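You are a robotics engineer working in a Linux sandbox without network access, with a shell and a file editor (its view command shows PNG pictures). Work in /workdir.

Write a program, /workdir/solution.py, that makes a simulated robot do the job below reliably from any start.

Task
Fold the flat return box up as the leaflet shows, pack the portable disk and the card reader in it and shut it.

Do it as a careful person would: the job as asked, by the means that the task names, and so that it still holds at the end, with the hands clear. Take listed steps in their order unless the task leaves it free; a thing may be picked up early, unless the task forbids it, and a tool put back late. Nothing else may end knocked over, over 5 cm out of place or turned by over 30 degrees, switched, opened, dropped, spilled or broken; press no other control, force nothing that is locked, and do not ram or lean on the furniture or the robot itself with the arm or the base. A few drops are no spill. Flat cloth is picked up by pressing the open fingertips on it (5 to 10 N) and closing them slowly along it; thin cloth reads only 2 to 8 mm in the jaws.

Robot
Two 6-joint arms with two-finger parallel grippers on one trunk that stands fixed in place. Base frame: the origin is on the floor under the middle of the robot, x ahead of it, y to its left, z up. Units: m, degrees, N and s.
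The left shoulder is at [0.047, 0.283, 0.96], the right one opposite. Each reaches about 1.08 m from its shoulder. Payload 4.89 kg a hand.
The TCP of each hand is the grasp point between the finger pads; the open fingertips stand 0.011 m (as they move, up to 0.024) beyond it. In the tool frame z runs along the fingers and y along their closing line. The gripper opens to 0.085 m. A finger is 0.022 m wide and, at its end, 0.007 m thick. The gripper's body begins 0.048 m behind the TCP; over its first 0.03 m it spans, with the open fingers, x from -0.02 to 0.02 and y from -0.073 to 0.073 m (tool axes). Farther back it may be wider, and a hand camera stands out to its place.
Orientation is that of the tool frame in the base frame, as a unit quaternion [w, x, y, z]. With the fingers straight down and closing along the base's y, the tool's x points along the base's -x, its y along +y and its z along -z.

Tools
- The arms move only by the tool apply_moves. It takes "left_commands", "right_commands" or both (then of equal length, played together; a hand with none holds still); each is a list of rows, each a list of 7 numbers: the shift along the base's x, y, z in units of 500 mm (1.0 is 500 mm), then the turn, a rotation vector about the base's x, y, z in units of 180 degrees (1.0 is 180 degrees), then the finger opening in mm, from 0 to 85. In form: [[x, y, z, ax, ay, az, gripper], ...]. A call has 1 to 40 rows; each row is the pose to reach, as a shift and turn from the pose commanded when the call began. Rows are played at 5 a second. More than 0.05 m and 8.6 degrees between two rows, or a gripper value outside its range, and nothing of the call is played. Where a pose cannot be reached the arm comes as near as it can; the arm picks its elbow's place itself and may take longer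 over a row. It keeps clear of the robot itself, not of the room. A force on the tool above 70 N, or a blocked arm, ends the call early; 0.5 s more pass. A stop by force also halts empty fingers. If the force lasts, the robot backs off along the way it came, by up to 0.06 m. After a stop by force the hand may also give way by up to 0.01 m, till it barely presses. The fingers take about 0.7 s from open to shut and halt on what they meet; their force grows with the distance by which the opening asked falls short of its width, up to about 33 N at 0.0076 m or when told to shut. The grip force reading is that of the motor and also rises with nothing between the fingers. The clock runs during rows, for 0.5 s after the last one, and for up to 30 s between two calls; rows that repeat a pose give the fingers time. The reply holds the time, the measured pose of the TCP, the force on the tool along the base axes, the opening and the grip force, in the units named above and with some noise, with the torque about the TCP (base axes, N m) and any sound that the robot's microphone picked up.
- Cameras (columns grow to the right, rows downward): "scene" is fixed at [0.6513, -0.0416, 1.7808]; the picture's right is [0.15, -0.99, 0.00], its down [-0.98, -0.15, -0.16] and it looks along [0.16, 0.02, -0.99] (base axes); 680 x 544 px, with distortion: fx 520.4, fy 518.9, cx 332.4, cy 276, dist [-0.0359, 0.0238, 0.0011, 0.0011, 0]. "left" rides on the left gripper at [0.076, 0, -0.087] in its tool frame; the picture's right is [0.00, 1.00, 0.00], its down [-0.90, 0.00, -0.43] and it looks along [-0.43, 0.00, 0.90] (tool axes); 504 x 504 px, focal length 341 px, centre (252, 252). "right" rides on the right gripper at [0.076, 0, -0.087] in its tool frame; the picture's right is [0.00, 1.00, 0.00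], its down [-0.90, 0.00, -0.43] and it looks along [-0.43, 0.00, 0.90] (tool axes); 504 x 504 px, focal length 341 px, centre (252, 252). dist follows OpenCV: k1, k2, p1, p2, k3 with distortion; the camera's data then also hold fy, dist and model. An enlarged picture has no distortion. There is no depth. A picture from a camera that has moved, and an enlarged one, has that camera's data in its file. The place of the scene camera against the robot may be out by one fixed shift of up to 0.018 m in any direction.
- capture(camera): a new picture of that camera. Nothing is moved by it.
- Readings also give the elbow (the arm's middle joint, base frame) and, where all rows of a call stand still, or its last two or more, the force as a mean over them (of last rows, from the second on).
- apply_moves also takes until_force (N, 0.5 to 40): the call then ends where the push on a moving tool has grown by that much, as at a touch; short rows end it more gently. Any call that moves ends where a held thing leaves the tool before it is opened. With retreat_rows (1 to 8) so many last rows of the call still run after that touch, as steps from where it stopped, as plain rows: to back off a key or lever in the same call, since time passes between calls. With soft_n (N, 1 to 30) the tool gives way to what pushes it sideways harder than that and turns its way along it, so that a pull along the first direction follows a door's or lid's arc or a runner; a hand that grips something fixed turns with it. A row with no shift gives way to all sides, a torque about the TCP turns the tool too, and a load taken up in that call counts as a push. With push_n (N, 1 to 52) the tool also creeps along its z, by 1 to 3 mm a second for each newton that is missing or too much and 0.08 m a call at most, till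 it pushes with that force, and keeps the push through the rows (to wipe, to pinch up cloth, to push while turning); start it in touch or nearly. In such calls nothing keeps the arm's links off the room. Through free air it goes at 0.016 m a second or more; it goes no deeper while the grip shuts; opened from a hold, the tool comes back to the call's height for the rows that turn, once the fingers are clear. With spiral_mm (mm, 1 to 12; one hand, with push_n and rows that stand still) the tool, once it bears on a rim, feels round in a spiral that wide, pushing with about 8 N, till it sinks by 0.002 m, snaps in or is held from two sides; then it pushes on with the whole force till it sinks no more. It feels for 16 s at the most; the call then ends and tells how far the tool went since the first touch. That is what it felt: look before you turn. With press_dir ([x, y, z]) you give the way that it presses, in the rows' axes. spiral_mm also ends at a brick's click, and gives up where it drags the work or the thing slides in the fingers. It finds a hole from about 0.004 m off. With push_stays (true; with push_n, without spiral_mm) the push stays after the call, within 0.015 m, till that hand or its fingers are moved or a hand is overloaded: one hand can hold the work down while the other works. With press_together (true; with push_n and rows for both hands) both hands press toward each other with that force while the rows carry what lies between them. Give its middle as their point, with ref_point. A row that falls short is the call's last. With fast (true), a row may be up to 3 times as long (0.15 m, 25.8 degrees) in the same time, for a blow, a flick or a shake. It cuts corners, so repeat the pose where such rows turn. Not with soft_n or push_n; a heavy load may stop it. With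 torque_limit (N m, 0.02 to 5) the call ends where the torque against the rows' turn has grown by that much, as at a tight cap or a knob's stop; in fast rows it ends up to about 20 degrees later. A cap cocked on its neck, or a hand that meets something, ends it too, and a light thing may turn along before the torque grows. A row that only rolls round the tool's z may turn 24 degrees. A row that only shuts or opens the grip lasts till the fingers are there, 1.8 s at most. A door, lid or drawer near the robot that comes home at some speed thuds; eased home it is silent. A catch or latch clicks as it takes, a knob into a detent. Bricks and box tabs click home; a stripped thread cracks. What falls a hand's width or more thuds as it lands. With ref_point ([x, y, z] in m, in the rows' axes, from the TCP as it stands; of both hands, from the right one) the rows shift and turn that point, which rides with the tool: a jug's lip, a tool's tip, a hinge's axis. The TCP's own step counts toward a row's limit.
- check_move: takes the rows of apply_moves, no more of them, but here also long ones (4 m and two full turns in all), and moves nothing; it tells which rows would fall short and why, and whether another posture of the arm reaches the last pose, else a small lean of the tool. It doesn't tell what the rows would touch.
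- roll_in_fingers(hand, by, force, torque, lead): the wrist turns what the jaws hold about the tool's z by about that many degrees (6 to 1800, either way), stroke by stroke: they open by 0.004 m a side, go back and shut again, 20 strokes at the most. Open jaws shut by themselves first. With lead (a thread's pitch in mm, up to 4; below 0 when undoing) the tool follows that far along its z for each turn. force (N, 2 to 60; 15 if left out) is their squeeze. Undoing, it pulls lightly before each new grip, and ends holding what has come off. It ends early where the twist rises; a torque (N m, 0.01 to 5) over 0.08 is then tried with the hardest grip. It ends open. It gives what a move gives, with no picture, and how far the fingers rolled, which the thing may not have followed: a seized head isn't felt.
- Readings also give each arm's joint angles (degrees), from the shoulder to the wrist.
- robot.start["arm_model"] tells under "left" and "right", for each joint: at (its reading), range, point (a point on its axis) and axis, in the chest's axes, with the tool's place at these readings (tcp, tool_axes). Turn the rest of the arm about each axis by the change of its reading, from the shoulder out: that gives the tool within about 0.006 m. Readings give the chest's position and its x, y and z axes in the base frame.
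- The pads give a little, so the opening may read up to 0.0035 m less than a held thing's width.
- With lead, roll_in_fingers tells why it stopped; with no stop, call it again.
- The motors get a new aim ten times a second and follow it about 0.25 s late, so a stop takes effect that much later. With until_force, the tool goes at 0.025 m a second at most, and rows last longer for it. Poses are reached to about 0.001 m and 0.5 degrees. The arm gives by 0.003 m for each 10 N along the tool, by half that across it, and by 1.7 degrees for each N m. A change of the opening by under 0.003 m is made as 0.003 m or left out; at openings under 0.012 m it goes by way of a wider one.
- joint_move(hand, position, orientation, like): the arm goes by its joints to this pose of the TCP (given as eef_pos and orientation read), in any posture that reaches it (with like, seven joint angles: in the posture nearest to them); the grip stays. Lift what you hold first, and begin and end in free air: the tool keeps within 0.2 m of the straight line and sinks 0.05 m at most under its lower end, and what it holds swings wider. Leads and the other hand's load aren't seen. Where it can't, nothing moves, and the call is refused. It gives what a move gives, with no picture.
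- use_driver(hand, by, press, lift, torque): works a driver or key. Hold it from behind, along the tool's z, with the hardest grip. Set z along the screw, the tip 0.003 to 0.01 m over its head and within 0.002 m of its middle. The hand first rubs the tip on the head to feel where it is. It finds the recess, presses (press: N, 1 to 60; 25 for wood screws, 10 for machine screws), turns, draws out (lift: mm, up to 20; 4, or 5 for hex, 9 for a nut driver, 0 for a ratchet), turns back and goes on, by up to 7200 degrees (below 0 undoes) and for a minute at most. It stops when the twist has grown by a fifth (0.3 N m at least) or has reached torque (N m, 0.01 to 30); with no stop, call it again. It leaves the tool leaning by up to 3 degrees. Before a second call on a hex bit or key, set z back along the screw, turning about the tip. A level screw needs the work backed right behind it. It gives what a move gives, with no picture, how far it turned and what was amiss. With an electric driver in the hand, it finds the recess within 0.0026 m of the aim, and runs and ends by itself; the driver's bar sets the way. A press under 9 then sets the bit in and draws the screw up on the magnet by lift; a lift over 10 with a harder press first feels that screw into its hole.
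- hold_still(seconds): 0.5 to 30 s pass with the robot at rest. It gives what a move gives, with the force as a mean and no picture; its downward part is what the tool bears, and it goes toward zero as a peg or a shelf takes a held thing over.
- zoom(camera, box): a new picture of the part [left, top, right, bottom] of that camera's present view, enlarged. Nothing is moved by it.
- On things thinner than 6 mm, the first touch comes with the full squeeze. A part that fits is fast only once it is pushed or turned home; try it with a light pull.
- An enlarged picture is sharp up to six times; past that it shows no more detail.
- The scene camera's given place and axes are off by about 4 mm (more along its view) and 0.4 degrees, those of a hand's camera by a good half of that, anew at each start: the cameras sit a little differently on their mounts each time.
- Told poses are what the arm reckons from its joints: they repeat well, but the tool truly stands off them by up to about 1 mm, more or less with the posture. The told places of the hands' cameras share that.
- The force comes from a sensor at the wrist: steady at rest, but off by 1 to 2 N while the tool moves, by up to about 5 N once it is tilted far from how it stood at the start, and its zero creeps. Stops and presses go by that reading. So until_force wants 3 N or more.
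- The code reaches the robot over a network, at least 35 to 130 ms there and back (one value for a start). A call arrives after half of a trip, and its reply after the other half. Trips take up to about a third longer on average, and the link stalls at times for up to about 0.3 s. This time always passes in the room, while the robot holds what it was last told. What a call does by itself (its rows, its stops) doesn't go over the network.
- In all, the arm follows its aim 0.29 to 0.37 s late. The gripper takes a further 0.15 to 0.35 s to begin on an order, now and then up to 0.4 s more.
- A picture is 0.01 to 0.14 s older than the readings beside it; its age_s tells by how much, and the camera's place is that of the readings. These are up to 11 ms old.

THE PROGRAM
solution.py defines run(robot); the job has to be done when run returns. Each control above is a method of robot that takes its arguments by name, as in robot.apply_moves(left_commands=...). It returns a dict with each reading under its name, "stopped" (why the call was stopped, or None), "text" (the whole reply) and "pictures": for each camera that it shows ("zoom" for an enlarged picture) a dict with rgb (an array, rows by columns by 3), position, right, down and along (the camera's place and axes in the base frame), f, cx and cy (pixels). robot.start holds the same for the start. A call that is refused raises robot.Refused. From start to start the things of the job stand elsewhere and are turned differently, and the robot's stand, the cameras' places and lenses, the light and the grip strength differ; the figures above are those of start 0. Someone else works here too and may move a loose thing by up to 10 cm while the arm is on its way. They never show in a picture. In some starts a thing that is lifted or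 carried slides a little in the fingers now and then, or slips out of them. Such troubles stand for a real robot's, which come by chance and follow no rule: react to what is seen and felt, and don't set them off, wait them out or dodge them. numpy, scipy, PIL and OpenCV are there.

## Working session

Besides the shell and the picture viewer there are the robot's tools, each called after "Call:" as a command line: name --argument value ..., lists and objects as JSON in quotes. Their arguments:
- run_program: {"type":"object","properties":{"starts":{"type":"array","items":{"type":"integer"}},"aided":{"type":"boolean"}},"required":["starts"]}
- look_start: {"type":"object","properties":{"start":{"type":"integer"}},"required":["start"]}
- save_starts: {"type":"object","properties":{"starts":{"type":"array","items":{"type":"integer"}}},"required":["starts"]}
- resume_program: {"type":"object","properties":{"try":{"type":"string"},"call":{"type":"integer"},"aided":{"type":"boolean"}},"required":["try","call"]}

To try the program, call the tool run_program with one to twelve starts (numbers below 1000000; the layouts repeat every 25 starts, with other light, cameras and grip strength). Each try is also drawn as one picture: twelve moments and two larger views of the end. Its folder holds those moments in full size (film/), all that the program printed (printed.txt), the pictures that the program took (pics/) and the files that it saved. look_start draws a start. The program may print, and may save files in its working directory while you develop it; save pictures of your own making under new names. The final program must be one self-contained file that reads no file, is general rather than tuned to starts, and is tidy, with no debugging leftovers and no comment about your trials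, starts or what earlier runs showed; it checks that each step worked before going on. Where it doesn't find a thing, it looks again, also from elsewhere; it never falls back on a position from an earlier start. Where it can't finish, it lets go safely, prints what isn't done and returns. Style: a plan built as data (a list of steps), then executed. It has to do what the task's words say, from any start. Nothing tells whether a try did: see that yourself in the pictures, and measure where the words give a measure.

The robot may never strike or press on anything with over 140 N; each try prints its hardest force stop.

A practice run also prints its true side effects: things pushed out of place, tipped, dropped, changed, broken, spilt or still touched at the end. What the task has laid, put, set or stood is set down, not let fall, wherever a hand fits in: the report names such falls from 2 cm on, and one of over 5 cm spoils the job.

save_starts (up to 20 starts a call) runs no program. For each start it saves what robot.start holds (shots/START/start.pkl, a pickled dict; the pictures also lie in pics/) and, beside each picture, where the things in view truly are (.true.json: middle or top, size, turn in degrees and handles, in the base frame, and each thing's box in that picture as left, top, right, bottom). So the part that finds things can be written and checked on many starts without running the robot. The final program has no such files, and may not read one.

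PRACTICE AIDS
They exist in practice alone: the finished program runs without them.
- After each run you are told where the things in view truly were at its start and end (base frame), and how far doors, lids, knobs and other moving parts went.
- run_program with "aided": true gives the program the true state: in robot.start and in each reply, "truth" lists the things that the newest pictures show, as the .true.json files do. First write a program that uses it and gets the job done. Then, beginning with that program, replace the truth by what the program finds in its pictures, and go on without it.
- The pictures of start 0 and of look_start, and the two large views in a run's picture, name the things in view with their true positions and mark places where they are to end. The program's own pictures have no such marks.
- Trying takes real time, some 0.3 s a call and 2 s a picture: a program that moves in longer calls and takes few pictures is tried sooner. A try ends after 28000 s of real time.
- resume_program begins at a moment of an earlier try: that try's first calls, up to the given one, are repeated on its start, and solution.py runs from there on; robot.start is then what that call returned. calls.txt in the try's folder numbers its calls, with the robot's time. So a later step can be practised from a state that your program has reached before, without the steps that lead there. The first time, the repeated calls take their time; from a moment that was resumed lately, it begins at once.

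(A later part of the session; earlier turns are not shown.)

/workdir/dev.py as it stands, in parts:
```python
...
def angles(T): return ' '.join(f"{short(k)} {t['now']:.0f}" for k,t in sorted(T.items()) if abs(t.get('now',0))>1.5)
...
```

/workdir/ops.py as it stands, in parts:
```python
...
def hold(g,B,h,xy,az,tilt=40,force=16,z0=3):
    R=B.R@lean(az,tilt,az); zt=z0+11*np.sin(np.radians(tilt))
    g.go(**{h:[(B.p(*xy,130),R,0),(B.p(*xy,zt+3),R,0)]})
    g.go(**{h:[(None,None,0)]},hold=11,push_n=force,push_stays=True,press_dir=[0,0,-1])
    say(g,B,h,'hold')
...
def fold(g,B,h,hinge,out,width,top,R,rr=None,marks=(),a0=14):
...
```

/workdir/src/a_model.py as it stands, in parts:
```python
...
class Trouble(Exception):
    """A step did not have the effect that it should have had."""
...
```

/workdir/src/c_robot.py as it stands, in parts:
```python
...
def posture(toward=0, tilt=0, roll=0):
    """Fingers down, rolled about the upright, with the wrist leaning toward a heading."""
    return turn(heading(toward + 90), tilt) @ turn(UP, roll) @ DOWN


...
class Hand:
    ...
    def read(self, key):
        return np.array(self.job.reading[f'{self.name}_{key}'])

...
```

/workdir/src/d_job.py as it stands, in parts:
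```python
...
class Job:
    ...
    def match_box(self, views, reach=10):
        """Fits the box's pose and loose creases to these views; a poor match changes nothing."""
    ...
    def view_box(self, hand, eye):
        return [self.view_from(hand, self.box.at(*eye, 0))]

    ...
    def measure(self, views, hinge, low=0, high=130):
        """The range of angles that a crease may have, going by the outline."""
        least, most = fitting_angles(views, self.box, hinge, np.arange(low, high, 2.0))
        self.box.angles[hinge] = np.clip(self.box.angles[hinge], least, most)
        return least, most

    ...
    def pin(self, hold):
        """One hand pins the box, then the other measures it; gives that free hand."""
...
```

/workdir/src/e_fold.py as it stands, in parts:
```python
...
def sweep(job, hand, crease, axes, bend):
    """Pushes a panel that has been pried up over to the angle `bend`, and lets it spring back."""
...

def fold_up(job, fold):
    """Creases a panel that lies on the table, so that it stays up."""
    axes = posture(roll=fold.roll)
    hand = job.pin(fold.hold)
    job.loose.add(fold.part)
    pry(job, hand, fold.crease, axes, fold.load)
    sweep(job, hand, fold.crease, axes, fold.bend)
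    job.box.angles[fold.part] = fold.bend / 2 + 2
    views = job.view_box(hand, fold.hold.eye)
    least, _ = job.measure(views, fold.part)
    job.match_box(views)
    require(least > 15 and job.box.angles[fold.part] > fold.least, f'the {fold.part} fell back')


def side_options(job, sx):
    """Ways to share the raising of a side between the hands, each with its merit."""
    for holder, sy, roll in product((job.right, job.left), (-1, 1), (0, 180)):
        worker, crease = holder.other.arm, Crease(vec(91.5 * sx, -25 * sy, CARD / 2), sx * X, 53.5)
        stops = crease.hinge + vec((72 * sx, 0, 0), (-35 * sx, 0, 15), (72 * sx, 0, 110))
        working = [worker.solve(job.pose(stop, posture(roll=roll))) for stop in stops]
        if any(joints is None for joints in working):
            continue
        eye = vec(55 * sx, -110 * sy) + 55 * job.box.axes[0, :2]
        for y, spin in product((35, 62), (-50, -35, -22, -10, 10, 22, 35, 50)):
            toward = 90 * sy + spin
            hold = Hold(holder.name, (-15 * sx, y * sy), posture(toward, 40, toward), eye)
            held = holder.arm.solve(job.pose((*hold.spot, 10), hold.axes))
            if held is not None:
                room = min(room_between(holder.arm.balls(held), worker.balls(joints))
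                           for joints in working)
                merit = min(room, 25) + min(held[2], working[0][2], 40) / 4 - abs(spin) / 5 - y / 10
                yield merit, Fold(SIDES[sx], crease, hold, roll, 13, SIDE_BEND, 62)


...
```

Call:
run_program --starts '[3010,2008]' --aided true

```text
start 3010: the program ran to its end; ended at 103 s after 39 calls; force stops 0; side effects: none; picture: runs/067_start3010/film.png
truly, at the start (base frame, m): flat return box middle [0.845, 0.191, 0.741], turned 14.0 degrees; portable disk middle [0.672, -0.184, 0.748], turned -106.0 degrees; flat return box inside top [0.844, 0.192, 0.743], turned 14.0 degrees; card reader middle [0.808, -0.078, 0.748], turned -69.0 degrees; flat return box left back ear middle [0.705, 0.262, 0.741], turned to 0.0 degrees (shut 90.0, open 0.0); flat return box left side middle [0.73, 0.162, 0.741], turned to 0.0 degrees (shut 90.0, open 0.0); flat return box left lid wing middle [0.691, 0.363, 0.741], turned to 0.0 degrees (shut 90.0, open 0.0); flat return box left front ear middle [0.755, 0.063, 0.741], turned to -0.0 degrees (shut 90.0, open 0.0); flat return box back wall middle [0.82, 0.291, 0.741], turned to -0.0 degrees (shut 90.0, open 0.0); flat return box lid middle [0.796, 0.386, 0.741], turned to 0.0 degrees (shut 90.0, open 0.0); flat return box lid flap middle [0.773, 0.477, 0.741], turned to 0.0 degrees (shut 90.0, open 0.0)
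truly, at the end (base frame, m): flat return box middle [0.847, 0.191, 0.741], turned 14.0 degrees; portable disk middle [0.672, -0.184, 0.748], turned -106.0 degrees; flat return box inside top [0.846, 0.193, 0.743], turned 14.0 degrees; card reader middle [0.808, -0.078, 0.748], turned -69.0 degrees; flat return box left lid wing middle [0.694, 0.364, 0.742], turned to -0.0 degrees (shut 90.0, open 0.0); flat return box lid flap middle [0.776, 0.478, 0.742], turned to 0.0 degrees (shut 90.0, open 0.0); flat return box lid middle [0.799, 0.387, 0.742], turned to -0.1 degrees (shut 90.0, open 0.0); flat return box left back ear middle [0.715, 0.258, 0.766], turned to -38.4 degrees (shut 90.0, open 0.0); laser pickup middle [0.678, 0.75, 0.745], turned -80.0 degrees; spindle platter middle [0.778, 0.73, 0.745], turned -90.0 degrees; flat return box back wall middle [0.822, 0.292, 0.742], turned to 0.1 degrees (shut 90.0, open 0.0); flat return box right lid wing middle [0.902, 0.416, 0.742], turned to 0.0 degrees (shut 90.0, open 0.0); flat return box left side middle [0.755, 0.169, 0.768], turned to 84.8 degrees (shut 90.0, open 0.0); flat return box left front ear middle [0.761, 0.071, 0.766], turned to -38.4 degrees (shut 90.0, open 0.0)
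truly, parts that move: flat return box left back ear turns from 90 (shut) to 0 (open) degrees: 0 at the start, -78.8 to 0 on the way, -38.4 at the end; flat return box left side turns from 90 (shut) to 0 (open) degrees: 0 at the start, 0 to 161.7 on the way, 84.8 at the end; flat return box left lid wing turns from 90 (shut) to 0 (open) degrees: 0 at the start, 0 to 0 on the way, -0 at the end; flat return box left front ear turns from 90 (shut) to 0 (open) degrees: -0 at the start, -78.8 to -0 on the way, -38.4 at the end; flat return box back wall turns from 90 (shut) to 0 (open) degrees: -0 at the start, -0 to 0.1 on the way, 0.1 at the end; flat return box lid turns from 90 (shut) to 0 (open) degrees: 0 at the start, -0.1 to 0 on the way, -0.1 at the end; flat return box lid flap turns from 90 (shut) to 0 (open) degrees: 0 at the start, 0 to 0 on the way, 0 at the end; flat return box right lid wing turns from 90 (shut) to 0 (open) degrees: 0 at the start, 0 to 0 on the way, 0 at the end
Done.

start 2008: the program ran to its end; ended at 176 s after 64 calls; force stops 0; side effects: none; picture: runs/067_start2008/film.png
truly, at the start (base frame, m): flat return box middle [0.81, 0.241, 0.741], turned -148.0 degrees; portable disk middle [0.782, -0.096, 0.748], turned -90.0 degrees; flat return box inside top [0.811, 0.24, 0.743], turned -148.0 degrees; card reader middle [0.915, -0.113, 0.748], turned -31.0 degrees; flat return box right front ear middle [0.656, 0.265, 0.741], turned to -0.0 degrees (shut 90.0, open 0.0); flat return box inner wall middle [0.724, 0.379, 0.741], turned to -0.0 degrees (shut 90.0, open 0.0); flat return box wall top middle [0.74, 0.354, 0.741], turned to -0.0 degrees (shut 90.0, open 0.0); flat return box front wall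 middle [0.755, 0.329, 0.741], turned to -0.0 degrees (shut 90.0, open 0.0); flat return box right side middle [0.71, 0.178, 0.741], turned to -0.0 degrees (shut 90.0, open 0.0); flat return box left front ear middle [0.856, 0.391, 0.741], turned to -0.0 degrees (shut 90.0, open 0.0)
truly, at the end (base frame, m): flat return box middle [0.815, 0.244, 0.742], turned -149.0 degrees; portable disk middle [0.782, -0.096, 0.748], turned -90.0 degrees; flat return box inside top [0.816, 0.242, 0.743], turned -149.0 degrees; card reader middle [0.915, -0.113, 0.748], turned -31.0 degrees; flat return box inner wall middle [0.73, 0.383, 0.742], turned to -0.0 degrees (shut 90.0, open 0.0); flat return box right front ear middle [0.669, 0.268, 0.766], turned to -36.9 degrees (shut 90.0, open 0.0); flat return box wall top middle [0.746, 0.357, 0.742], turned to -0.0 degrees (shut 90.0, open 0.0); flat return box front wall middle [0.761, 0.332, 0.742], turned to 0.0 degrees (shut 90.0, open 0.0); flat return box left front ear middle [0.862, 0.393, 0.742], turned to -0.0 degrees (shut 90.0, open 0.0); flat return box right side middle [0.735, 0.195, 0.768], turned to 83.9 degrees (shut 90.0, open 0.0)
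truly, parts that move: flat return box right front ear turns from 90 (shut) to 0 (open) degrees: -0 at the start, -76.7 to -0 on the way, -36.9 at the end; flat return box inner wall turns from 90 (shut) to 0 (open) degrees: -0 at the start, -0 to -0 on the way, -0 at the end; flat return box wall top turns from 90 (shut) to 0 (open) degrees: -0 at the start, -0 to -0 on the way, -0 at the end; flat return box front wall turns from 90 (shut) to 0 (open) degrees: -0 at the start, -0 to -0 on the way, 0 at the end; flat return box right side turns from 90 (shut) to 0 (open) degrees: -0 at the start, -0 to 160.7 on the way, 83.9 at the end; flat return box left front ear turns from 90 (shut) to 0 (open) degrees: -0 at the start, -0 to -0 on the way, -0 at the end; flat return box back wall turns from 90 (shut) to 0 (open) degrees: -0 at the start, -0 to 0.3 on the way, 0.2 at the end; flat return box right back ear turns from 90 (shut) to 0 (open) degrees: 0 at the start, -71.5 to 0.1 on the way, -34.6 at the end
Could not fold up the near side: the right side fell back.
Done.
```

```bash
cd /workdir && for r in runs/067_*; do echo $r; grep -E "pry|sweep|FAILED|match|^1 |layout" $r/log.txt | cut -c1-150; done
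```

```text
runs/067_start2008
layout 8 
   [25] match l  [ 810.6  239.3 -147.9] err [-0.1 -1.9 -0. ] | 
        (28) pry l [159.6 -25.2  -0.4] F [-0.5 -1.3  0.3] gap 0.0
        (29) pry l [154.4 -25.2  -0. ] F [ 0.1 -0.2 -0.1] gap 0.0
        (30) pry l [153.6 -25.1  -0.4] F [ 3.7 -1.9  1.2] gap 0.0
        (31) pry l [153.3 -25.1  -0.3] F [10.6 -2.1  2.7] gap 0.0
        (32) pry l [152.6 -25.4  -0.1] F [11.9 -1.   1.4] gap 0.0
        (33) pry l [137.6 -25.1  30.6] F [-0.5 -0.3 -0.6] gap 0.0
        (34) pry l [159.8 -24.8   2.2] F [-0.4 -0.5 -0.6] gap 0.0
        (35) sweep l [ 60.1 -25.2   3.1] F [-0.7 -0.7  0.1] gap 0.0
        (36) sweep l [116.4 -24.9  73.8] F [-0.6  0.1 -0.8] gap 0.0
   [38] match l rs 25 [ 812.2  240.2 -148.4] err [-0.4 -1.9 -0.3] | rs 3
1 fold up the near side FAILED [38] Trouble('the right side fell back') line [1000, 969, 24]
   [47] match l rs 25 [ 812.9  240.6 -148.3] err [-0.2 -1.9 -0. ] | rs 3
        (50) pry l [159.8 -24.7   0.4] F [-0.  -0.2 -0.1] gap 0.0
        (51) pry l [155.1 -24.9  -0.2] F [ 0.3  0.  -0.5] gap 0.0
        (52) pry l [153.4 -25.    0.2] F [ 3.8 -2.1  0.1] gap 0.0
        (53) pry l [153.1 -25.2  -0.1] F [11.4 -2.7  2.7] gap 0.0
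        (54) pry l [152.8 -25.2  -0.1] F [11.7 -2.8  1.9] gap 0.0
        (55) pry l [152.2 -25.3  -0.1] F [13.1 -1.7  1.2] gap 0.0
        (56) pry l [140.6 -25.8  30.4] F [10.1 -4.1  2.5] gap 0.0
        (57) pry l [160.  -24.7   2.5] F [ 0.  -0.1 -0.6] gap 0.0
        (58) sweep l [ 59.9 -24.3  15.6] F [ 9.1 -3.7 27.4] gap 0.0
        (59) sweep l [117.  -25.   73.4] F [-0.8  0.  -0.6] gap 0.0
   [61] match l rs 84 [ 815.   241.8 -148.7] err [-0.  -1.9 -0.2] | rbe -35 rfe -37 rs 84
1 up the near side [61] 166s room 23 err [-0.  -1.9 -0.2] | rbe -35 rfe -37 rs 84
runs/067_start3010
layout 10 
   [25] match l  [845.  190.8  14.4] err [ 0.1 -0.3  0.3] | 
        (28) pry l [-160.2   24.7   -0.3] F [0.4 0.5 1. ] gap 0.0
        (29) pry l [-154.9   24.9    0.2] F [-1.5 -0.3  0.6] gap 0.0
        (30) pry l [-154.6   25.     0.3] F [-13.6   1.8   3.7] gap 0.0
        (31) pry l [-140.2   24.7   30.1] F [ 0.4  0.6 -0.3] gap 0.0
        (32) pry l [-160.    25.2    2.6] F [ 0.1 -0.1  0.7] gap 0.0
        (33) sweep l [-60.4  24.4  15.3] F [-12.1   2.1  27.2] gap 0.0
        (34) sweep l [-116.9   24.7   73.5] F [0.2 0.5 0.1] gap 0.0
   [36] match l ls 85 [846.6 191.5  14.1] err [-0.1  0.3  0.2] | lbe -38 lfe -38 ls 85
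1 up the near side [36] 93s room 38 err [-0.1  0.3  0.2] | lbe -38 lfe -38 ls 85
```

```bash
cd /workdir && python3 - <<'E'
s=open('src/e_fold.py').read()
a=s.index('def fold_up(job, fold):'); b=s.index('def side_options')
new='''def fold_up(job, fold):
    """Creases a panel that lies on the table so that it stays up; after a miss it pries harder."""
    axes = posture(roll=fold.roll)
    for load in (fold.load, fold.load + 2):
        hand = job.pin(fold.hold)
        job.loose.add(fold.part)
        pry(job, hand, fold.crease, axes, load)
        sweep(job, hand, fold.crease, axes, fold.bend)
        job.box.angles[fold.part] = fold.bend / 2 + 2
        views = job.view_box(hand, fold.hold.eye)
        least, _ = job.measure(views, fold.part)
        job.match_box(views)
        if least > 15 and job.box.angles[fold.part] > fold.least:
            return
        print(f'The {fold.part} fell back.')
    raise Trouble(f'the {fold.part} does not stay up')


'''
open('src/e_fold.py','w').write(s[:a]+new+s[b:])
E
cat > x5.py <<'E'

_pry=pry; SEEN=set()
def pry(job,hand,crease,axes,load):
    key=tuple(crease.out),tuple(crease.hinge.round(-2))
    if key not in SEEN: load=3
    SEEN.add(key); _pry(job,hand,crease,axes,load)
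E
python3 build.py last=14 stop=0 loud=0 keep=0 extra=x5.py
```

```text
(no output)
```

Call:
run_program --starts '[2008,3010,3012,3020]' --aided true

```text
start 2008: the program ran to its end; ended at 662 s after 258 calls; force stops 0; side effects: none; picture: runs/068_start2008/film.png
truly, at the start (base frame, m): flat return box middle [0.81, 0.241, 0.741], turned -148.0 degrees; portable disk middle [0.782, -0.096, 0.748], turned -90.0 degrees; flat return box inside top [0.811, 0.24, 0.743], turned -148.0 degrees; card reader middle [0.915, -0.113, 0.748], turned -31.0 degrees; flat return box right front ear middle [0.656, 0.265, 0.741], turned to -0.0 degrees (shut 90.0, open 0.0); flat return box inner wall middle [0.724, 0.379, 0.741], turned to -0.0 degrees (shut 90.0, open 0.0); flat return box wall top middle [0.74, 0.354, 0.741], turned to -0.0 degrees (shut 90.0, open 0.0); flat return box front wall middle [0.755, 0.329, 0.741], turned to -0.0 degrees (shut 90.0, open 0.0); flat return box right side middle [0.71, 0.178, 0.741], turned to -0.0 degrees (shut 90.0, open 0.0); flat return box left front ear middle [0.856, 0.391, 0.741], turned to -0.0 degrees (shut 90.0, open 0.0)
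truly, at the end (base frame, m): flat return box middle [0.766, 0.125, 0.742], turned 0.0 degrees; portable disk middle [0.782, -0.096, 0.748], turned -90.0 degrees; flat return box inside top [0.766, 0.126, 0.743], turned 0.0 degrees; card reader middle [0.915, -0.113, 0.748], turned -31.0 degrees; flat return box left lid wing middle [0.679, 0.33, 0.762], turned to 87.1 degrees (shut 90.0, open 0.0); flat return box lid flap middle [0.768, 0.405, 0.762], turned to 68.4 degrees (shut 90.0, open 0.0); flat return box lid middle [0.767, 0.326, 0.741], turned to 0.1 degrees (shut 90.0, open 0.0); flat return box left back ear middle [0.704, 0.199, 0.768], turned to 87.8 degrees (shut 90.0, open 0.0); flat return box right lid wing middle [0.855, 0.328, 0.762], turned to 88.2 degrees (shut 90.0, open 0.0); flat return box wall top middle [0.765, 0.051, 0.795], turned to 86.8 degrees (shut 90.0, open 0.0); flat return box back wall middle [0.766, 0.228, 0.742], turned to -0.2 degrees (shut 90.0, open 0.0); flat return box front wall middle [0.765, 0.048, 0.768], turned to 89.5 degrees (shut 90.0, open 0.0); flat return box inner wall middle [0.765, 0.055, 0.769], turned to 92.5 degrees (shut 90.0, open 0.0)
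truly, parts that move: flat return box right front ear turns from 90 (shut) to 0 (open) degrees: -0 at the start, -76.6 to 90.5 on the way, 89.6 at the end; flat return box inner wall turns from 90 (shut) to 0 (open) degrees: -0 at the start, -0.4 to 125.4 on the way, 92.5 at the end; flat return box wall top turns from 90 (shut) to 0 (open) degrees: -0 at the start, -0 to 88.4 on the way, 86.8 at the end; flat return box front wall turns from 90 (shut) to 0 (open) degrees: -0 at the start, -0 to 90.5 on the way, 89.5 at the end; flat return box right side turns from 90 (shut) to 0 (open) degrees: -0 at the start, -0 to 160.7 on the way, 89 at the end; flat return box left front ear turns from 90 (shut) to 0 (open) degrees: -0 at the start, -78.8 to 90.2 on the way, 89.6 at the end; flat return box back wall turns from 90 (shut) to 0 (open) degrees: -0 at the start, -1.2 to 0.3 on the way, -0.2 at the end; flat return box right back ear turns from 90 (shut) to 0 (open) degrees: 0 at the start, -71.6 to 88.6 on the way, 88.1 at the end
The right side fell back.
The left side fell back.
The inner wall fell back.
The left wing fell back.
Done.

start 3010: the program ran to its end; ended at 686 s after 277 calls; force stops 0; side effects: none; picture: runs/068_start3010/film.png
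truly, at the start (base frame, m): flat return box middle [0.845, 0.191, 0.741], turned 14.0 degrees; portable disk middle [0.672, -0.184, 0.748], turned -106.0 degrees; flat return box inside top [0.844, 0.192, 0.743], turned 14.0 degrees; card reader middle [0.808, -0.078, 0.748], turned -69.0 degrees; flat return box left back ear middle [0.705, 0.262, 0.741], turned to 0.0 degrees (shut 90.0, open 0.0); flat return box left side middle [0.73, 0.162, 0.741], turned to 0.0 degrees (shut 90.0, open 0.0); flat return box left lid wing middle [0.691, 0.363, 0.741], turned to 0.0 degrees (shut 90.0, open 0.0); flat return box left front ear middle [0.755, 0.063, 0.741], turned to -0.0 degrees (shut 90.0, open 0.0); flat return box back wall middle [0.82, 0.291, 0.741], turned to -0.0 degrees (shut 90.0, open 0.0); flat return box lid middle [0.796, 0.386, 0.741], turned to 0.0 degrees (shut 90.0, open 0.0); flat return box lid flap middle [0.773, 0.477, 0.741], turned to 0.0 degrees (shut 90.0, open 0.0)
truly, at the end (base frame, m): flat return box middle [0.741, 0.125, 0.742], turned 0.0 degrees; portable disk middle [0.672, -0.184, 0.748], turned -106.0 degrees; flat return box inside top [0.741, 0.127, 0.743], turned 0.0 degrees; card reader middle [0.808, -0.078, 0.748], turned -69.0 degrees; flat return box left lid wing middle [0.653, 0.329, 0.762], turned to 87.0 degrees (shut 90.0, open 0.0); flat return box lid flap middle [0.741, 0.406, 0.762], turned to 66.2 degrees (shut 90.0, open 0.0); flat return box lid middle [0.741, 0.326, 0.741], turned to 0.1 degrees (shut 90.0, open 0.0); laser pickup middle [0.678, 0.75, 0.745], turned -80.0 degrees; flat return box right lid wing middle [0.829, 0.329, 0.762], turned to 87.6 degrees (shut 90.0, open 0.0); flat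 return box left back ear middle [0.679, 0.199, 0.768], turned to 87.7 degrees (shut 90.0, open 0.0); spindle platter middle [0.778, 0.73, 0.745], turned -90.0 degrees; flat return box wall top middle [0.741, 0.051, 0.795], turned to 86.2 degrees (shut 90.0, open 0.0); flat return box back wall middle [0.741, 0.228, 0.742], turned to -0.1 degrees (shut 90.0, open 0.0); flat return box front wall middle [0.741, 0.048, 0.768], turned to 89.5 degrees (shut 90.0, open 0.0); flat return box left side middle [0.649, 0.125, 0.768], turned to 89.6 degrees (shut 90.0, open 0.0); flat return box right back ear middle [0.804, 0.199, 0.769], turned to 88.0 degrees (shut 90.0, open 0.0)
truly, parts that move: flat return box left back ear turns from 90 (shut) to 0 (open) degrees: 0 at the start, -78.9 to 88.3 on the way, 87.7 at the end; flat return box left side turns from 90 (shut) to 0 (open) degrees: 0 at the start, 0 to 161.7 on the way, 89.6 at the end; flat return box left lid wing turns from 90 (shut) to 0 (open) degrees: 0 at the start, 0 to 166.3 on the way, 87 at the end; flat return box left front ear turns from 90 (shut) to 0 (open) degrees: -0 at the start, -78.8 to 90.1 on the way, 89.6 at the end; flat return box back wall turns from 90 (shut) to 0 (open) degrees: -0 at the start, -1.1 to 0.2 on the way, -0.1 at the end; flat return box lid turns from 90 (shut) to 0 (open) degrees: 0 at the start, -0.2 to 0.2 on the way, 0.1 at the end; flat return box lid flap turns from 90 (shut) to 0 (open) degrees: 0 at the start, 0 to 128.9 on the way, 66.2 at the end; flat return box right lid wing turns from 90 (shut) to 0 (open) degrees: 0 at the start, 0 to 166.9 on the way, 87.6 at the end
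The left side fell back.
The right side fell back.
The inner wall fell back.
The flap fell back.
The left wing fell back.
The right wing fell back.
Done.

start 3012: the program ran to its end; ended at 654 s after 254 calls; force stops 0; side effects: none; picture: runs/068_start3012/film.png
truly, at the start (base frame, m): flat return box middle [0.824, 0.169, 0.741], turned 7.0 degrees; portable disk middle [0.7, -0.188, 0.748], turned 78.0 degrees; flat return box inside top [0.824, 0.171, 0.743], turned 7.0 degrees; card reader middle [0.891, -0.192, 0.748], turned 177.0 degrees; flat return box left back ear middle [0.695, 0.256, 0.741], turned to 0.0 degrees (shut 90.0, open 0.0); flat return box left lid wing middle [0.693, 0.358, 0.741], turned to 0.0 degrees (shut 90.0, open 0.0); flat return box left side middle [0.707, 0.154, 0.741], turned to -0.0 degrees (shut 90.0, open 0.0); flat return box left front ear middle [0.72, 0.052, 0.741], turned to -0.0 degrees (shut 90.0, open 0.0); flat return box back wall middle [0.812, 0.271, 0.741], turned to -0.0 degrees (shut 90.0, open 0.0); flat return box lid middle [0.799, 0.369, 0.741], turned to 0.0 degrees (shut 90.0, open 0.0); flat return box inner wall middle [0.845, 0.008, 0.741], turned to -0.0 degrees (shut 90.0, open 0.0)
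truly, at the end (base frame, m): flat return box middle [0.739, 0.125, 0.742], turned 0.0 degrees; portable disk middle [0.7, -0.188, 0.748], turned 78.0 degrees; flat return box inside top [0.739, 0.127, 0.743], turned 0.0 degrees; card reader middle [0.891, -0.192, 0.748], turned 177.0 degrees; flat return box left lid wing middle [0.65, 0.329, 0.762], turned to 87.8 degrees (shut 90.0, open 0.0); flat return box lid flap middle [0.737, 0.407, 0.762], turned to 66.0 degrees (shut 90.0, open 0.0); flat return box lid middle [0.737, 0.326, 0.741], turned to 0.1 degrees (shut 90.0, open 0.0); flat return box right lid wing middle [0.825, 0.33, 0.762], turned to 88.3 degrees (shut 90.0, open 0.0); flat return box left back ear middle [0.676, 0.199, 0.768], turned to 88.0 degrees (shut 90.0, open 0.0); flat return box wall top middle [0.739, 0.051, 0.795], turned to 88.1 degrees (shut 90.0, open 0.0); flat return box back wall middle [0.738, 0.228, 0.742], turned to -0.1 degrees (shut 90.0, open 0.0); flat return box front wall middle [0.739, 0.048, 0.768], turned to 89.5 degrees (shut 90.0, open 0.0); flat return box inner wall middle [0.739, 0.055, 0.769], turned to 91.1 degrees (shut 90.0, open 0.0); flat return box right back ear middle [0.801, 0.2, 0.769], turned to 87.8 degrees (shut 90.0, open 0.0); flat return box left side middle [0.647, 0.124, 0.768], turned to 89.6 degrees (shut 90.0, open 0.0)
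truly, parts that move: flat return box left back ear turns from 90 (shut) to 0 (open) degrees: 0 at the start, -78.8 to 88.5 on the way, 88 at the end; flat return box left lid wing turns from 90 (shut) to 0 (open) degrees: 0 at the start, 0 to 167.5 on the way, 87.8 at the end; flat return box left side turns from 90 (shut) to 0 (open) degrees: -0 at the start, -0 to 161.5 on the way, 89.6 at the end; flat return box left front ear turns from 90 (shut) to 0 (open) degrees: -0 at the start, -78.9 to 90 on the way, 89.6 at the end; flat return box back wall turns from 90 (shut) to 0 (open) degrees: -0 at the start, -0.8 to 0.2 on the way, -0.1 at the end; flat return box lid turns from 90 (shut) to 0 (open) degrees: 0 at the start, -0.2 to 0.2 on the way, 0.1 at the end; flat return box inner wall turns from 90 (shut) to 0 (open) degrees: -0 at the start, -0.2 to 125.9 on the way, 91.1 at the end; flat return box lid flap turns from 90 (shut) to 0 (open) degrees: 0 at the start, 0 to 128.5 on the way, 66 at the end
The left side fell back.
The right side fell back.
The flap fell back.
The left wing fell back.
Done.

start 3020: the program ran to its end; ended at 602 s after 242 calls; force stops 0; side effects: none; picture: runs/068_start3020/film.png
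truly, at the start (base frame, m): flat return box middle [0.833, 0.095, 0.741], turned 16.0 degrees; portable disk middle [0.72, -0.093, 0.748], turned -47.0 degrees; flat return box inside top [0.832, 0.096, 0.743], turned 16.0 degrees; card reader middle [0.928, -0.181, 0.748], turned 98.0 degrees; flat return box left lid wing middle [0.674, 0.262, 0.741], turned to 0.0 degrees (shut 90.0, open 0.0); flat return box lid flap middle [0.753, 0.378, 0.741], turned to 0.0 degrees (shut 90.0, open 0.0); flat return box lid middle [0.778, 0.288, 0.741], turned to 0.0 degrees (shut 90.0, open 0.0); flat return box left back ear middle [0.691, 0.161, 0.741], turned to 0.0 degrees (shut 90.0, open 0.0); flat return box back wall middle [0.805, 0.194, 0.741], turned to -0.0 degrees (shut 90.0, open 0.0); flat return box left front ear middle [0.747, -0.036, 0.741], turned to -0.0 degrees (shut 90.0, open 0.0); flat return box right lid wing middle [0.881, 0.321, 0.741], turned to 0.0 degrees (shut 90.0, open 0.0); flat return box left side middle [0.719, 0.063, 0.741], turned to -0.0 degrees (shut 90.0, open 0.0); flat return box right back ear middle [0.919, 0.225, 0.741], turned to 0.0 degrees (shut 90.0, open 0.0)
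truly, at the end (base frame, m): flat return box middle [0.741, 0.122, 0.742], turned 0.0 degrees; portable disk middle [0.72, -0.093, 0.748], turned -47.0 degrees; flat return box inside top [0.741, 0.123, 0.743], turned 0.0 degrees; card reader middle [0.928, -0.181, 0.748], turned 98.0 degrees; flat return box left lid wing middle [0.653, 0.326, 0.762], turned to 87.1 degrees (shut 90.0, open 0.0); flat return box lid flap middle [0.74, 0.403, 0.762], turned to 65.1 degrees (shut 90.0, open 0.0); flat return box lid middle [0.741, 0.323, 0.741], turned to 0.1 degrees (shut 90.0, open 0.0); laser pickup middle [0.678, 0.75, 0.745], turned -80.0 degrees; flat return box right lid wing middle [0.828, 0.326, 0.762], turned to 87.9 degrees (shut 90.0, open 0.0); flat return box left back ear middle [0.679, 0.196, 0.768], turned to 87.8 degrees (shut 90.0, open 0.0); spindle platter middle [0.778, 0.73, 0.745], turned -90.0 degrees; flat return box wall top middle [0.742, 0.048, 0.795], turned to 86.7 degrees (shut 90.0, open 0.0); flat return box back wall middle [0.741, 0.225, 0.742], turned to -0.1 degrees (shut 90.0, open 0.0); flat return box front wall middle [0.742, 0.045, 0.768], turned to 89.5 degrees (shut 90.0, open 0.0); flat return box right back ear middle [0.804, 0.196, 0.769], turned to 88.0 degrees (shut 90.0, open 0.0); flat return box left side middle [0.65, 0.121, 0.768], turned to 89.8 degrees (shut 90.0, open 0.0)
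truly, parts that move: flat return box left lid wing turns from 90 (shut) to 0 (open) degrees: 0 at the start, 0 to 166.5 on the way, 87.1 at the end; flat return box lid flap turns from 90 (shut) to 0 (open) degrees: 0 at the start, 0 to 127 on the way, 65.1 at the end; flat return box lid turns from 90 (shut) to 0 (open) degrees: 0 at the start, -0.2 to 0.2 on the way, 0.1 at the end; flat return box left back ear turns from 90 (shut) to 0 (open) degrees: 0 at the start, -78.8 to 88.3 on the way, 87.8 at the end; flat return box back wall turns from 90 (shut) to 0 (open) degrees: -0 at the start, -1.1 to 0.2 on the way, -0.1 at the end; flat return box left front ear turns from 90 (shut) to 0 (open) degrees: -0 at the start, -78.8 to 90.2 on the way, 89.6 at the end; flat return box right lid wing turns from 90 (shut) to 0 (open) degrees: 0 at the start, 0 to 167.2 on the way, 87.9 at the end; flat return box left side turns from 90 (shut) to 0 (open) degrees: -0 at the start, -0 to 161.5 on the way, 89.8 at the end
The left side fell back.
The inner wall fell back.
The flap fell back.
Done.
```

```bash
cd /workdir; for r in runs/068_*; do echo $r; grep -E "FAILED|^[0-9]+ " $r/log.txt | cut -c1-150; done
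```

```text
runs/068_start2008
0 ind the flat box [20] 44s room 348 err [ 0.1 -1.5 -0.1] | 
1 up the near side [50] 134s room 22 err [-0.5 -2.  -0.2] | rbe -35 rfe -37 rs 84
2 box within reach [62] 173s room 74 err [-0.1 -1.8  0.1] | rbe -35 rfe -37 rs 84
3 p the other side [93] 250s room 27 err [-0.4 -2.8 -0.1] | lbe -38 lfe -38 ls 85 rbe -34 rfe -37 rs 84
4 the back ears in [106] 287s room 35 err [-0.3 -2.2 -0. ] | lbe 88 lfe -38 ls 80 rbe 88 rfe -22 rs 78
5 he front ears in [119] 329s room 49 err [-2.6  0.2  0. ] | lbe 88 lfe 88 ls 67 rbe 88 rfe 87 rs 66
6 he sides upright [132] 362s room 60 err [ 0.1 -2.3  0. ] | lbe 88 lfe 88 ls 86 rbe 88 rfe 87 rs 85
7 r the work place [132] 362s room 1000 err [ 0.1 -2.3  0. ] | lbe 88 lfe 88 ls 86 rbe 88 rfe 87 rs 85
8 e the inner wall [162] 435s room 24 err [-1.1  1.8 -0.4] | iw 45 lbe 88 lfe 88 ls 86 rbe 88 rfe 87 rs 85
9 k the front wall [192] 502s room -8 err [-1.5  1.  -0.1] | lbe 88 lfe 88 ls 86 rbe 88 rfe 87 rs 85
10 lid within reach [202] 525s room 66 err [ 0.2 -2.5  0.1] | fw 90 iw 92 lbe 88 lfe 90 ls 90 rbe 88 rfe 90 rs 89 wt 87
11 crease the flap [218] 570s room 32 err [-1.  -1.9 -0.2] | fw 90 iw 92 lbe 88 ls 90 lf 68 rbe 88 rs 89 wt 87
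12 se the near wing [243] 625s room 30 err [-0.3 -3.6 -0.1] | fw 90 iw 92 lbe 88 llw 87 ls 90 lf 68 rbe 88 rs 89 wt 87
13 ase the far wing [255] 652s room 39 err [-1.2 -2.5 -0.1] | fw 90 iw 92 lbe 88 llw 87 ls 90 lf 68 rbe 88 rlw 88 rs 89 wt 87
runs/068_start3010
0 ind the flat box [20] 44s room 288 err [ 0.  -0.6  0.2] | 
1 up the near side [48] 121s room 38 err [0.7 0.  0.4] | lbe -38 lfe -38 ls 85
2 box within reach [58] 147s room 87 err [ 0.2 -0.2  0.3] | lbe -38 lfe -38 ls 85
3 p the other side [88] 221s room 35 err [ 0.1 -0.8  0.4] | lbe -38 lfe -38 ls 85 rbe -38 rfe -38 rs 84
4 the back ears in [96] 244s room 34 err [ 0.4 -1.4  0.2] | lbe 88 lfe -31 ls 81 rbe 88 rfe -28 rs 80
5 he front ears in [109] 286s room 50 err [-0.7 -0.7  0.2] | lbe 88 lfe 88 ls 67 rbe 88 rfe 87 rs 66
6 he sides upright [122] 319s room 60 err [ 0.4 -1.2  0.2] | lbe 88 lfe 88 ls 86 rbe 88 rfe 87 rs 85
7 r the work place [122] 319s room 1000 err [ 0.4 -1.2  0.2] | lbe 88 lfe 88 ls 86 rbe 88 rfe 87 rs 85
8 e the inner wall [154] 396s room 27 err [-0.3 -0.1  0.2] | iw 44 lbe 88 lfe 88 ls 86 rbe 88 rfe 87 rs 85
9 k the front wall [184] 466s room -7 err [-0.9 -0.2  0.3] | lbe 88 lfe 88 ls 86 rbe 88 rfe 87 rs 85
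10 lid within reach [194] 492s room 74 err [ 0.5 -1.5  0.3] | fw 90 iw 93 lbe 88 lfe 90 ls 90 rbe 88 rfe 90 rs 89 wt 87
11 crease the flap [223] 565s room 31 err [ 0.1 -1.3 -0. ] | fw 90 iw 93 lbe 88 ls 90 lf 66 rbe 88 rs 89 wt 86
12 se the near wing [248] 620s room 28 err [ 1.  -2.7  0.4] | fw 90 iw 93 lbe 88 llw 87 ls 90 lf 66 rbe 88 rs 89 wt 86
13 ase the far wing [274] 675s room 38 err [-0.1 -2.   0. ] | fw 90 iw 93 lbe 88 llw 87 ls 90 lf 66 rbe 88 rlw 88 rs 89 wt 86
runs/068_start3012
0 ind the flat box [20] 46s room 277 err [-1.8 -1.1  0.1] | 
1 up the near side [50] 128s room 25 err [-2.1 -1.7  0. ] | lbe -38 lfe -38 ls 85
2 box within reach [60] 153s room 66 err [-1.7 -0.7  0. ] | lbe -38 lfe -38 ls 85
3 p the other side [89] 229s room 35 err [-1.9 -1.4  0.1] | lbe -38 lfe -38 ls 85 rbe -38 rfe -38 rs 84
4 the back ears in [97] 252s room 33 err [-1.3 -1.8  0.2] | lbe 88 lfe -32 ls 81 rbe 88 rfe -27 rs 80
5 he front ears in [110] 296s room 48 err [-3.3  1.2  0.3] | lbe 88 lfe 88 ls 67 rbe 88 rfe 87 rs 67
6 he sides upright [123] 330s room 57 err [-1.5 -2.   0.2] | lbe 88 lfe 88 ls 86 rbe 88 rfe 87 rs 86
7 r the work place [123] 330s room 1000 err [-1.5 -2.   0.2] | lbe 88 lfe 88 ls 86 rbe 88 rfe 87 rs 86
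8 e the inner wall [140] 378s room 27 err [-2.3  2.4 -0. ] | iw 48 lbe 88 lfe 88 ls 86 rbe 88 rfe 87 rs 86
9 k the front wall [172] 453s room -8 err [-2.4  2.1  0.1] | iw 48 lbe 88 lfe 88 ls 86 rbe 88 rfe 87 rs 86
10 lid within reach [182] 479s room 75 err [-1.1 -1.8  0.3] | fw 90 iw 91 lbe 88 lfe 90 ls 90 rbe 88 rfe 90 rs 89 wt 88
11 crease the flap [212] 556s room 33 err [-1.9 -1.4 -0.1] | fw 90 iw 91 lbe 88 ls 90 lf 66 rbe 88 rs 89 wt 88
12 se the near wing [239] 616s room 29 err [-2.1 -1.9 -0.1] | fw 90 iw 91 lbe 88 llw 88 ls 90 lf 66 rbe 88 rs 89 wt 88
13 ase the far wing [251] 644s room 39 err [-2.  -2.2 -0.1] | fw 90 iw 91 lbe 88 llw 88 ls 90 lf 66 rbe 88 rlw 88 rs 89 wt 88
runs/068_start3020
0 ind the flat box [20] 44s room 263 err [-0.5  1.8 -0.1] | 
1 up the near side [51] 124s room 27 err [-1.1  2.4 -0.1] | lbe -38 lfe -38 ls 84
2 box within reach [61] 150s room 62 err [-0.7  2.7 -0.2] | lbe -38 lfe -38 ls 85
3 p the other side [77] 194s room 35 err [-0.8  2.2 -0.1] | lbe -38 lfe -38 ls 84 rbe -38 rfe -38 rs 84
4 the back ears in [85] 216s room 35 err [-0.5  1.4 -0. ] | lbe 88 lfe -30 ls 81 rbe 88 rfe -26 rs 79
5 he front ears in [98] 258s room 52 err [-0.7  0.6 -0.2] | lbe 88 lfe 88 ls 67 rbe 88 rfe 87 rs 66
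6 he sides upright [111] 292s room 63 err [-0.8  1.4 -0.1] | lbe 88 lfe 88 ls 86 rbe 88 rfe 87 rs 85
7 r the work place [111] 292s room 1000 err [-0.8  1.4 -0.1] | lbe 88 lfe 88 ls 86 rbe 88 rfe 87 rs 85
8 e the inner wall [142] 367s room 26 err [ 0.2  1.3 -0.3] | iw 45 lbe 88 lfe 88 ls 86 rbe 88 rfe 87 rs 85
9 k the front wall [172] 435s room -8 err [-0.2  1.2  0. ] | lbe 88 lfe 88 ls 86 rbe 88 rfe 87 rs 85
10 lid within reach [182] 459s room 75 err [0.4 0.9 0.1] | fw 90 iw 92 lbe 88 lfe 90 ls 90 rbe 88 rfe 90 rs 89 wt 87
11 crease the flap [214] 538s room 33 err [-1.7  1.3 -0.3] | fw 90 iw 92 lbe 88 ls 90 lf 65 rbe 88 rs 89 wt 87
12 se the near wing [227] 566s room 30 err [-1.8  1.  -0.4] | fw 90 iw 92 lbe 88 llw 87 ls 90 lf 65 rbe 88 rs 89 wt 87
13 ase the far wing [239] 592s room 39 err [-1.7  1.3 -0.2] | fw 90 iw 92 lbe 88 llw 87 ls 90 lf 65 rbe 88 rlw 88 rs 89 wt 87
```

```bash
cd /workdir && python3 build.py final && awk 'length>100' solution.py | wc -l && python3 -m pyflakes solution.py 2>&1 | head; grep -nE "open\(|truth|pickle|TODO|debug" solution.py; cp solution.py solution_069.py; rm -rf src_069; cp -r src src_069; diff solution_062.py solution.py
```

```text
0
python3.13: No module named pyflakes
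391a392
> 
638d638
< 
794a795
> 
958c959
<     """Creases a panel that lies on the table, so that it stays up."""
---
>     """Creases a panel that lies on the table so that it stays up; after a miss it pries harder."""
960,968c961,973
<     hand = job.pin(fold.hold)
<     job.loose.add(fold.part)
<     pry(job, hand, fold.crease, axes, fold.load)
<     sweep(job, hand, fold.crease, axes, fold.bend)
<     job.box.angles[fold.part] = fold.bend / 2 + 2
<     views = job.view_box(hand, fold.hold.eye)
<     least, _ = job.measure(views, fold.part)
<     job.match_box(views)
<     require(least > 15 and job.box.angles[fold.part] > fold.least, f'the {fold.part} fell back')
---
>     for load in (fold.load, fold.load + 2):
>         hand = job.pin(fold.hold)
>         job.loose.add(fold.part)
>         pry(job, hand, fold.crease, axes, load)
>         sweep(job, hand, fold.crease, axes, fold.bend)
>         job.box.angles[fold.part] = fold.bend / 2 + 2
>         views = job.view_box(hand, fold.hold.eye)
>         least, _ = job.measure(views, fold.part)
>         job.match_box(views)
>         if least > 15 and job.box.angles[fold.part] > fold.least:
>             return
>         print(f'The {fold.part} fell back.')
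>     raise Trouble(f'the {fold.part} does not stay up')
1099c1104,1105
< # The lid's angle, how far along it the upper finger bears, and the hand's tilt.
---
> # The lid's angle, how far along it the upper finger bears, and the hand's tilt.  The lid ends a
> # little below level, since it springs back.
1101c1107
<            (78, 105, 20), (84, 107, 5), (90.3, 107, -6)]
---
>            (78, 105, 20), (84, 107, 5), (91.7, 107, -6)]
1190,1191c1196,1197
<     if not (job.match_box(views) and job.measure(views, 'lid', 0, 96)[0] > 82
<             and box.angles['back wall'] > 80):
---
>     if not (job.match_box(views) and box.angles['back wall'] > 80
>             and box.angles['back wall'] + job.measure(views, 'lid', 0, 96)[0] > 168):
```

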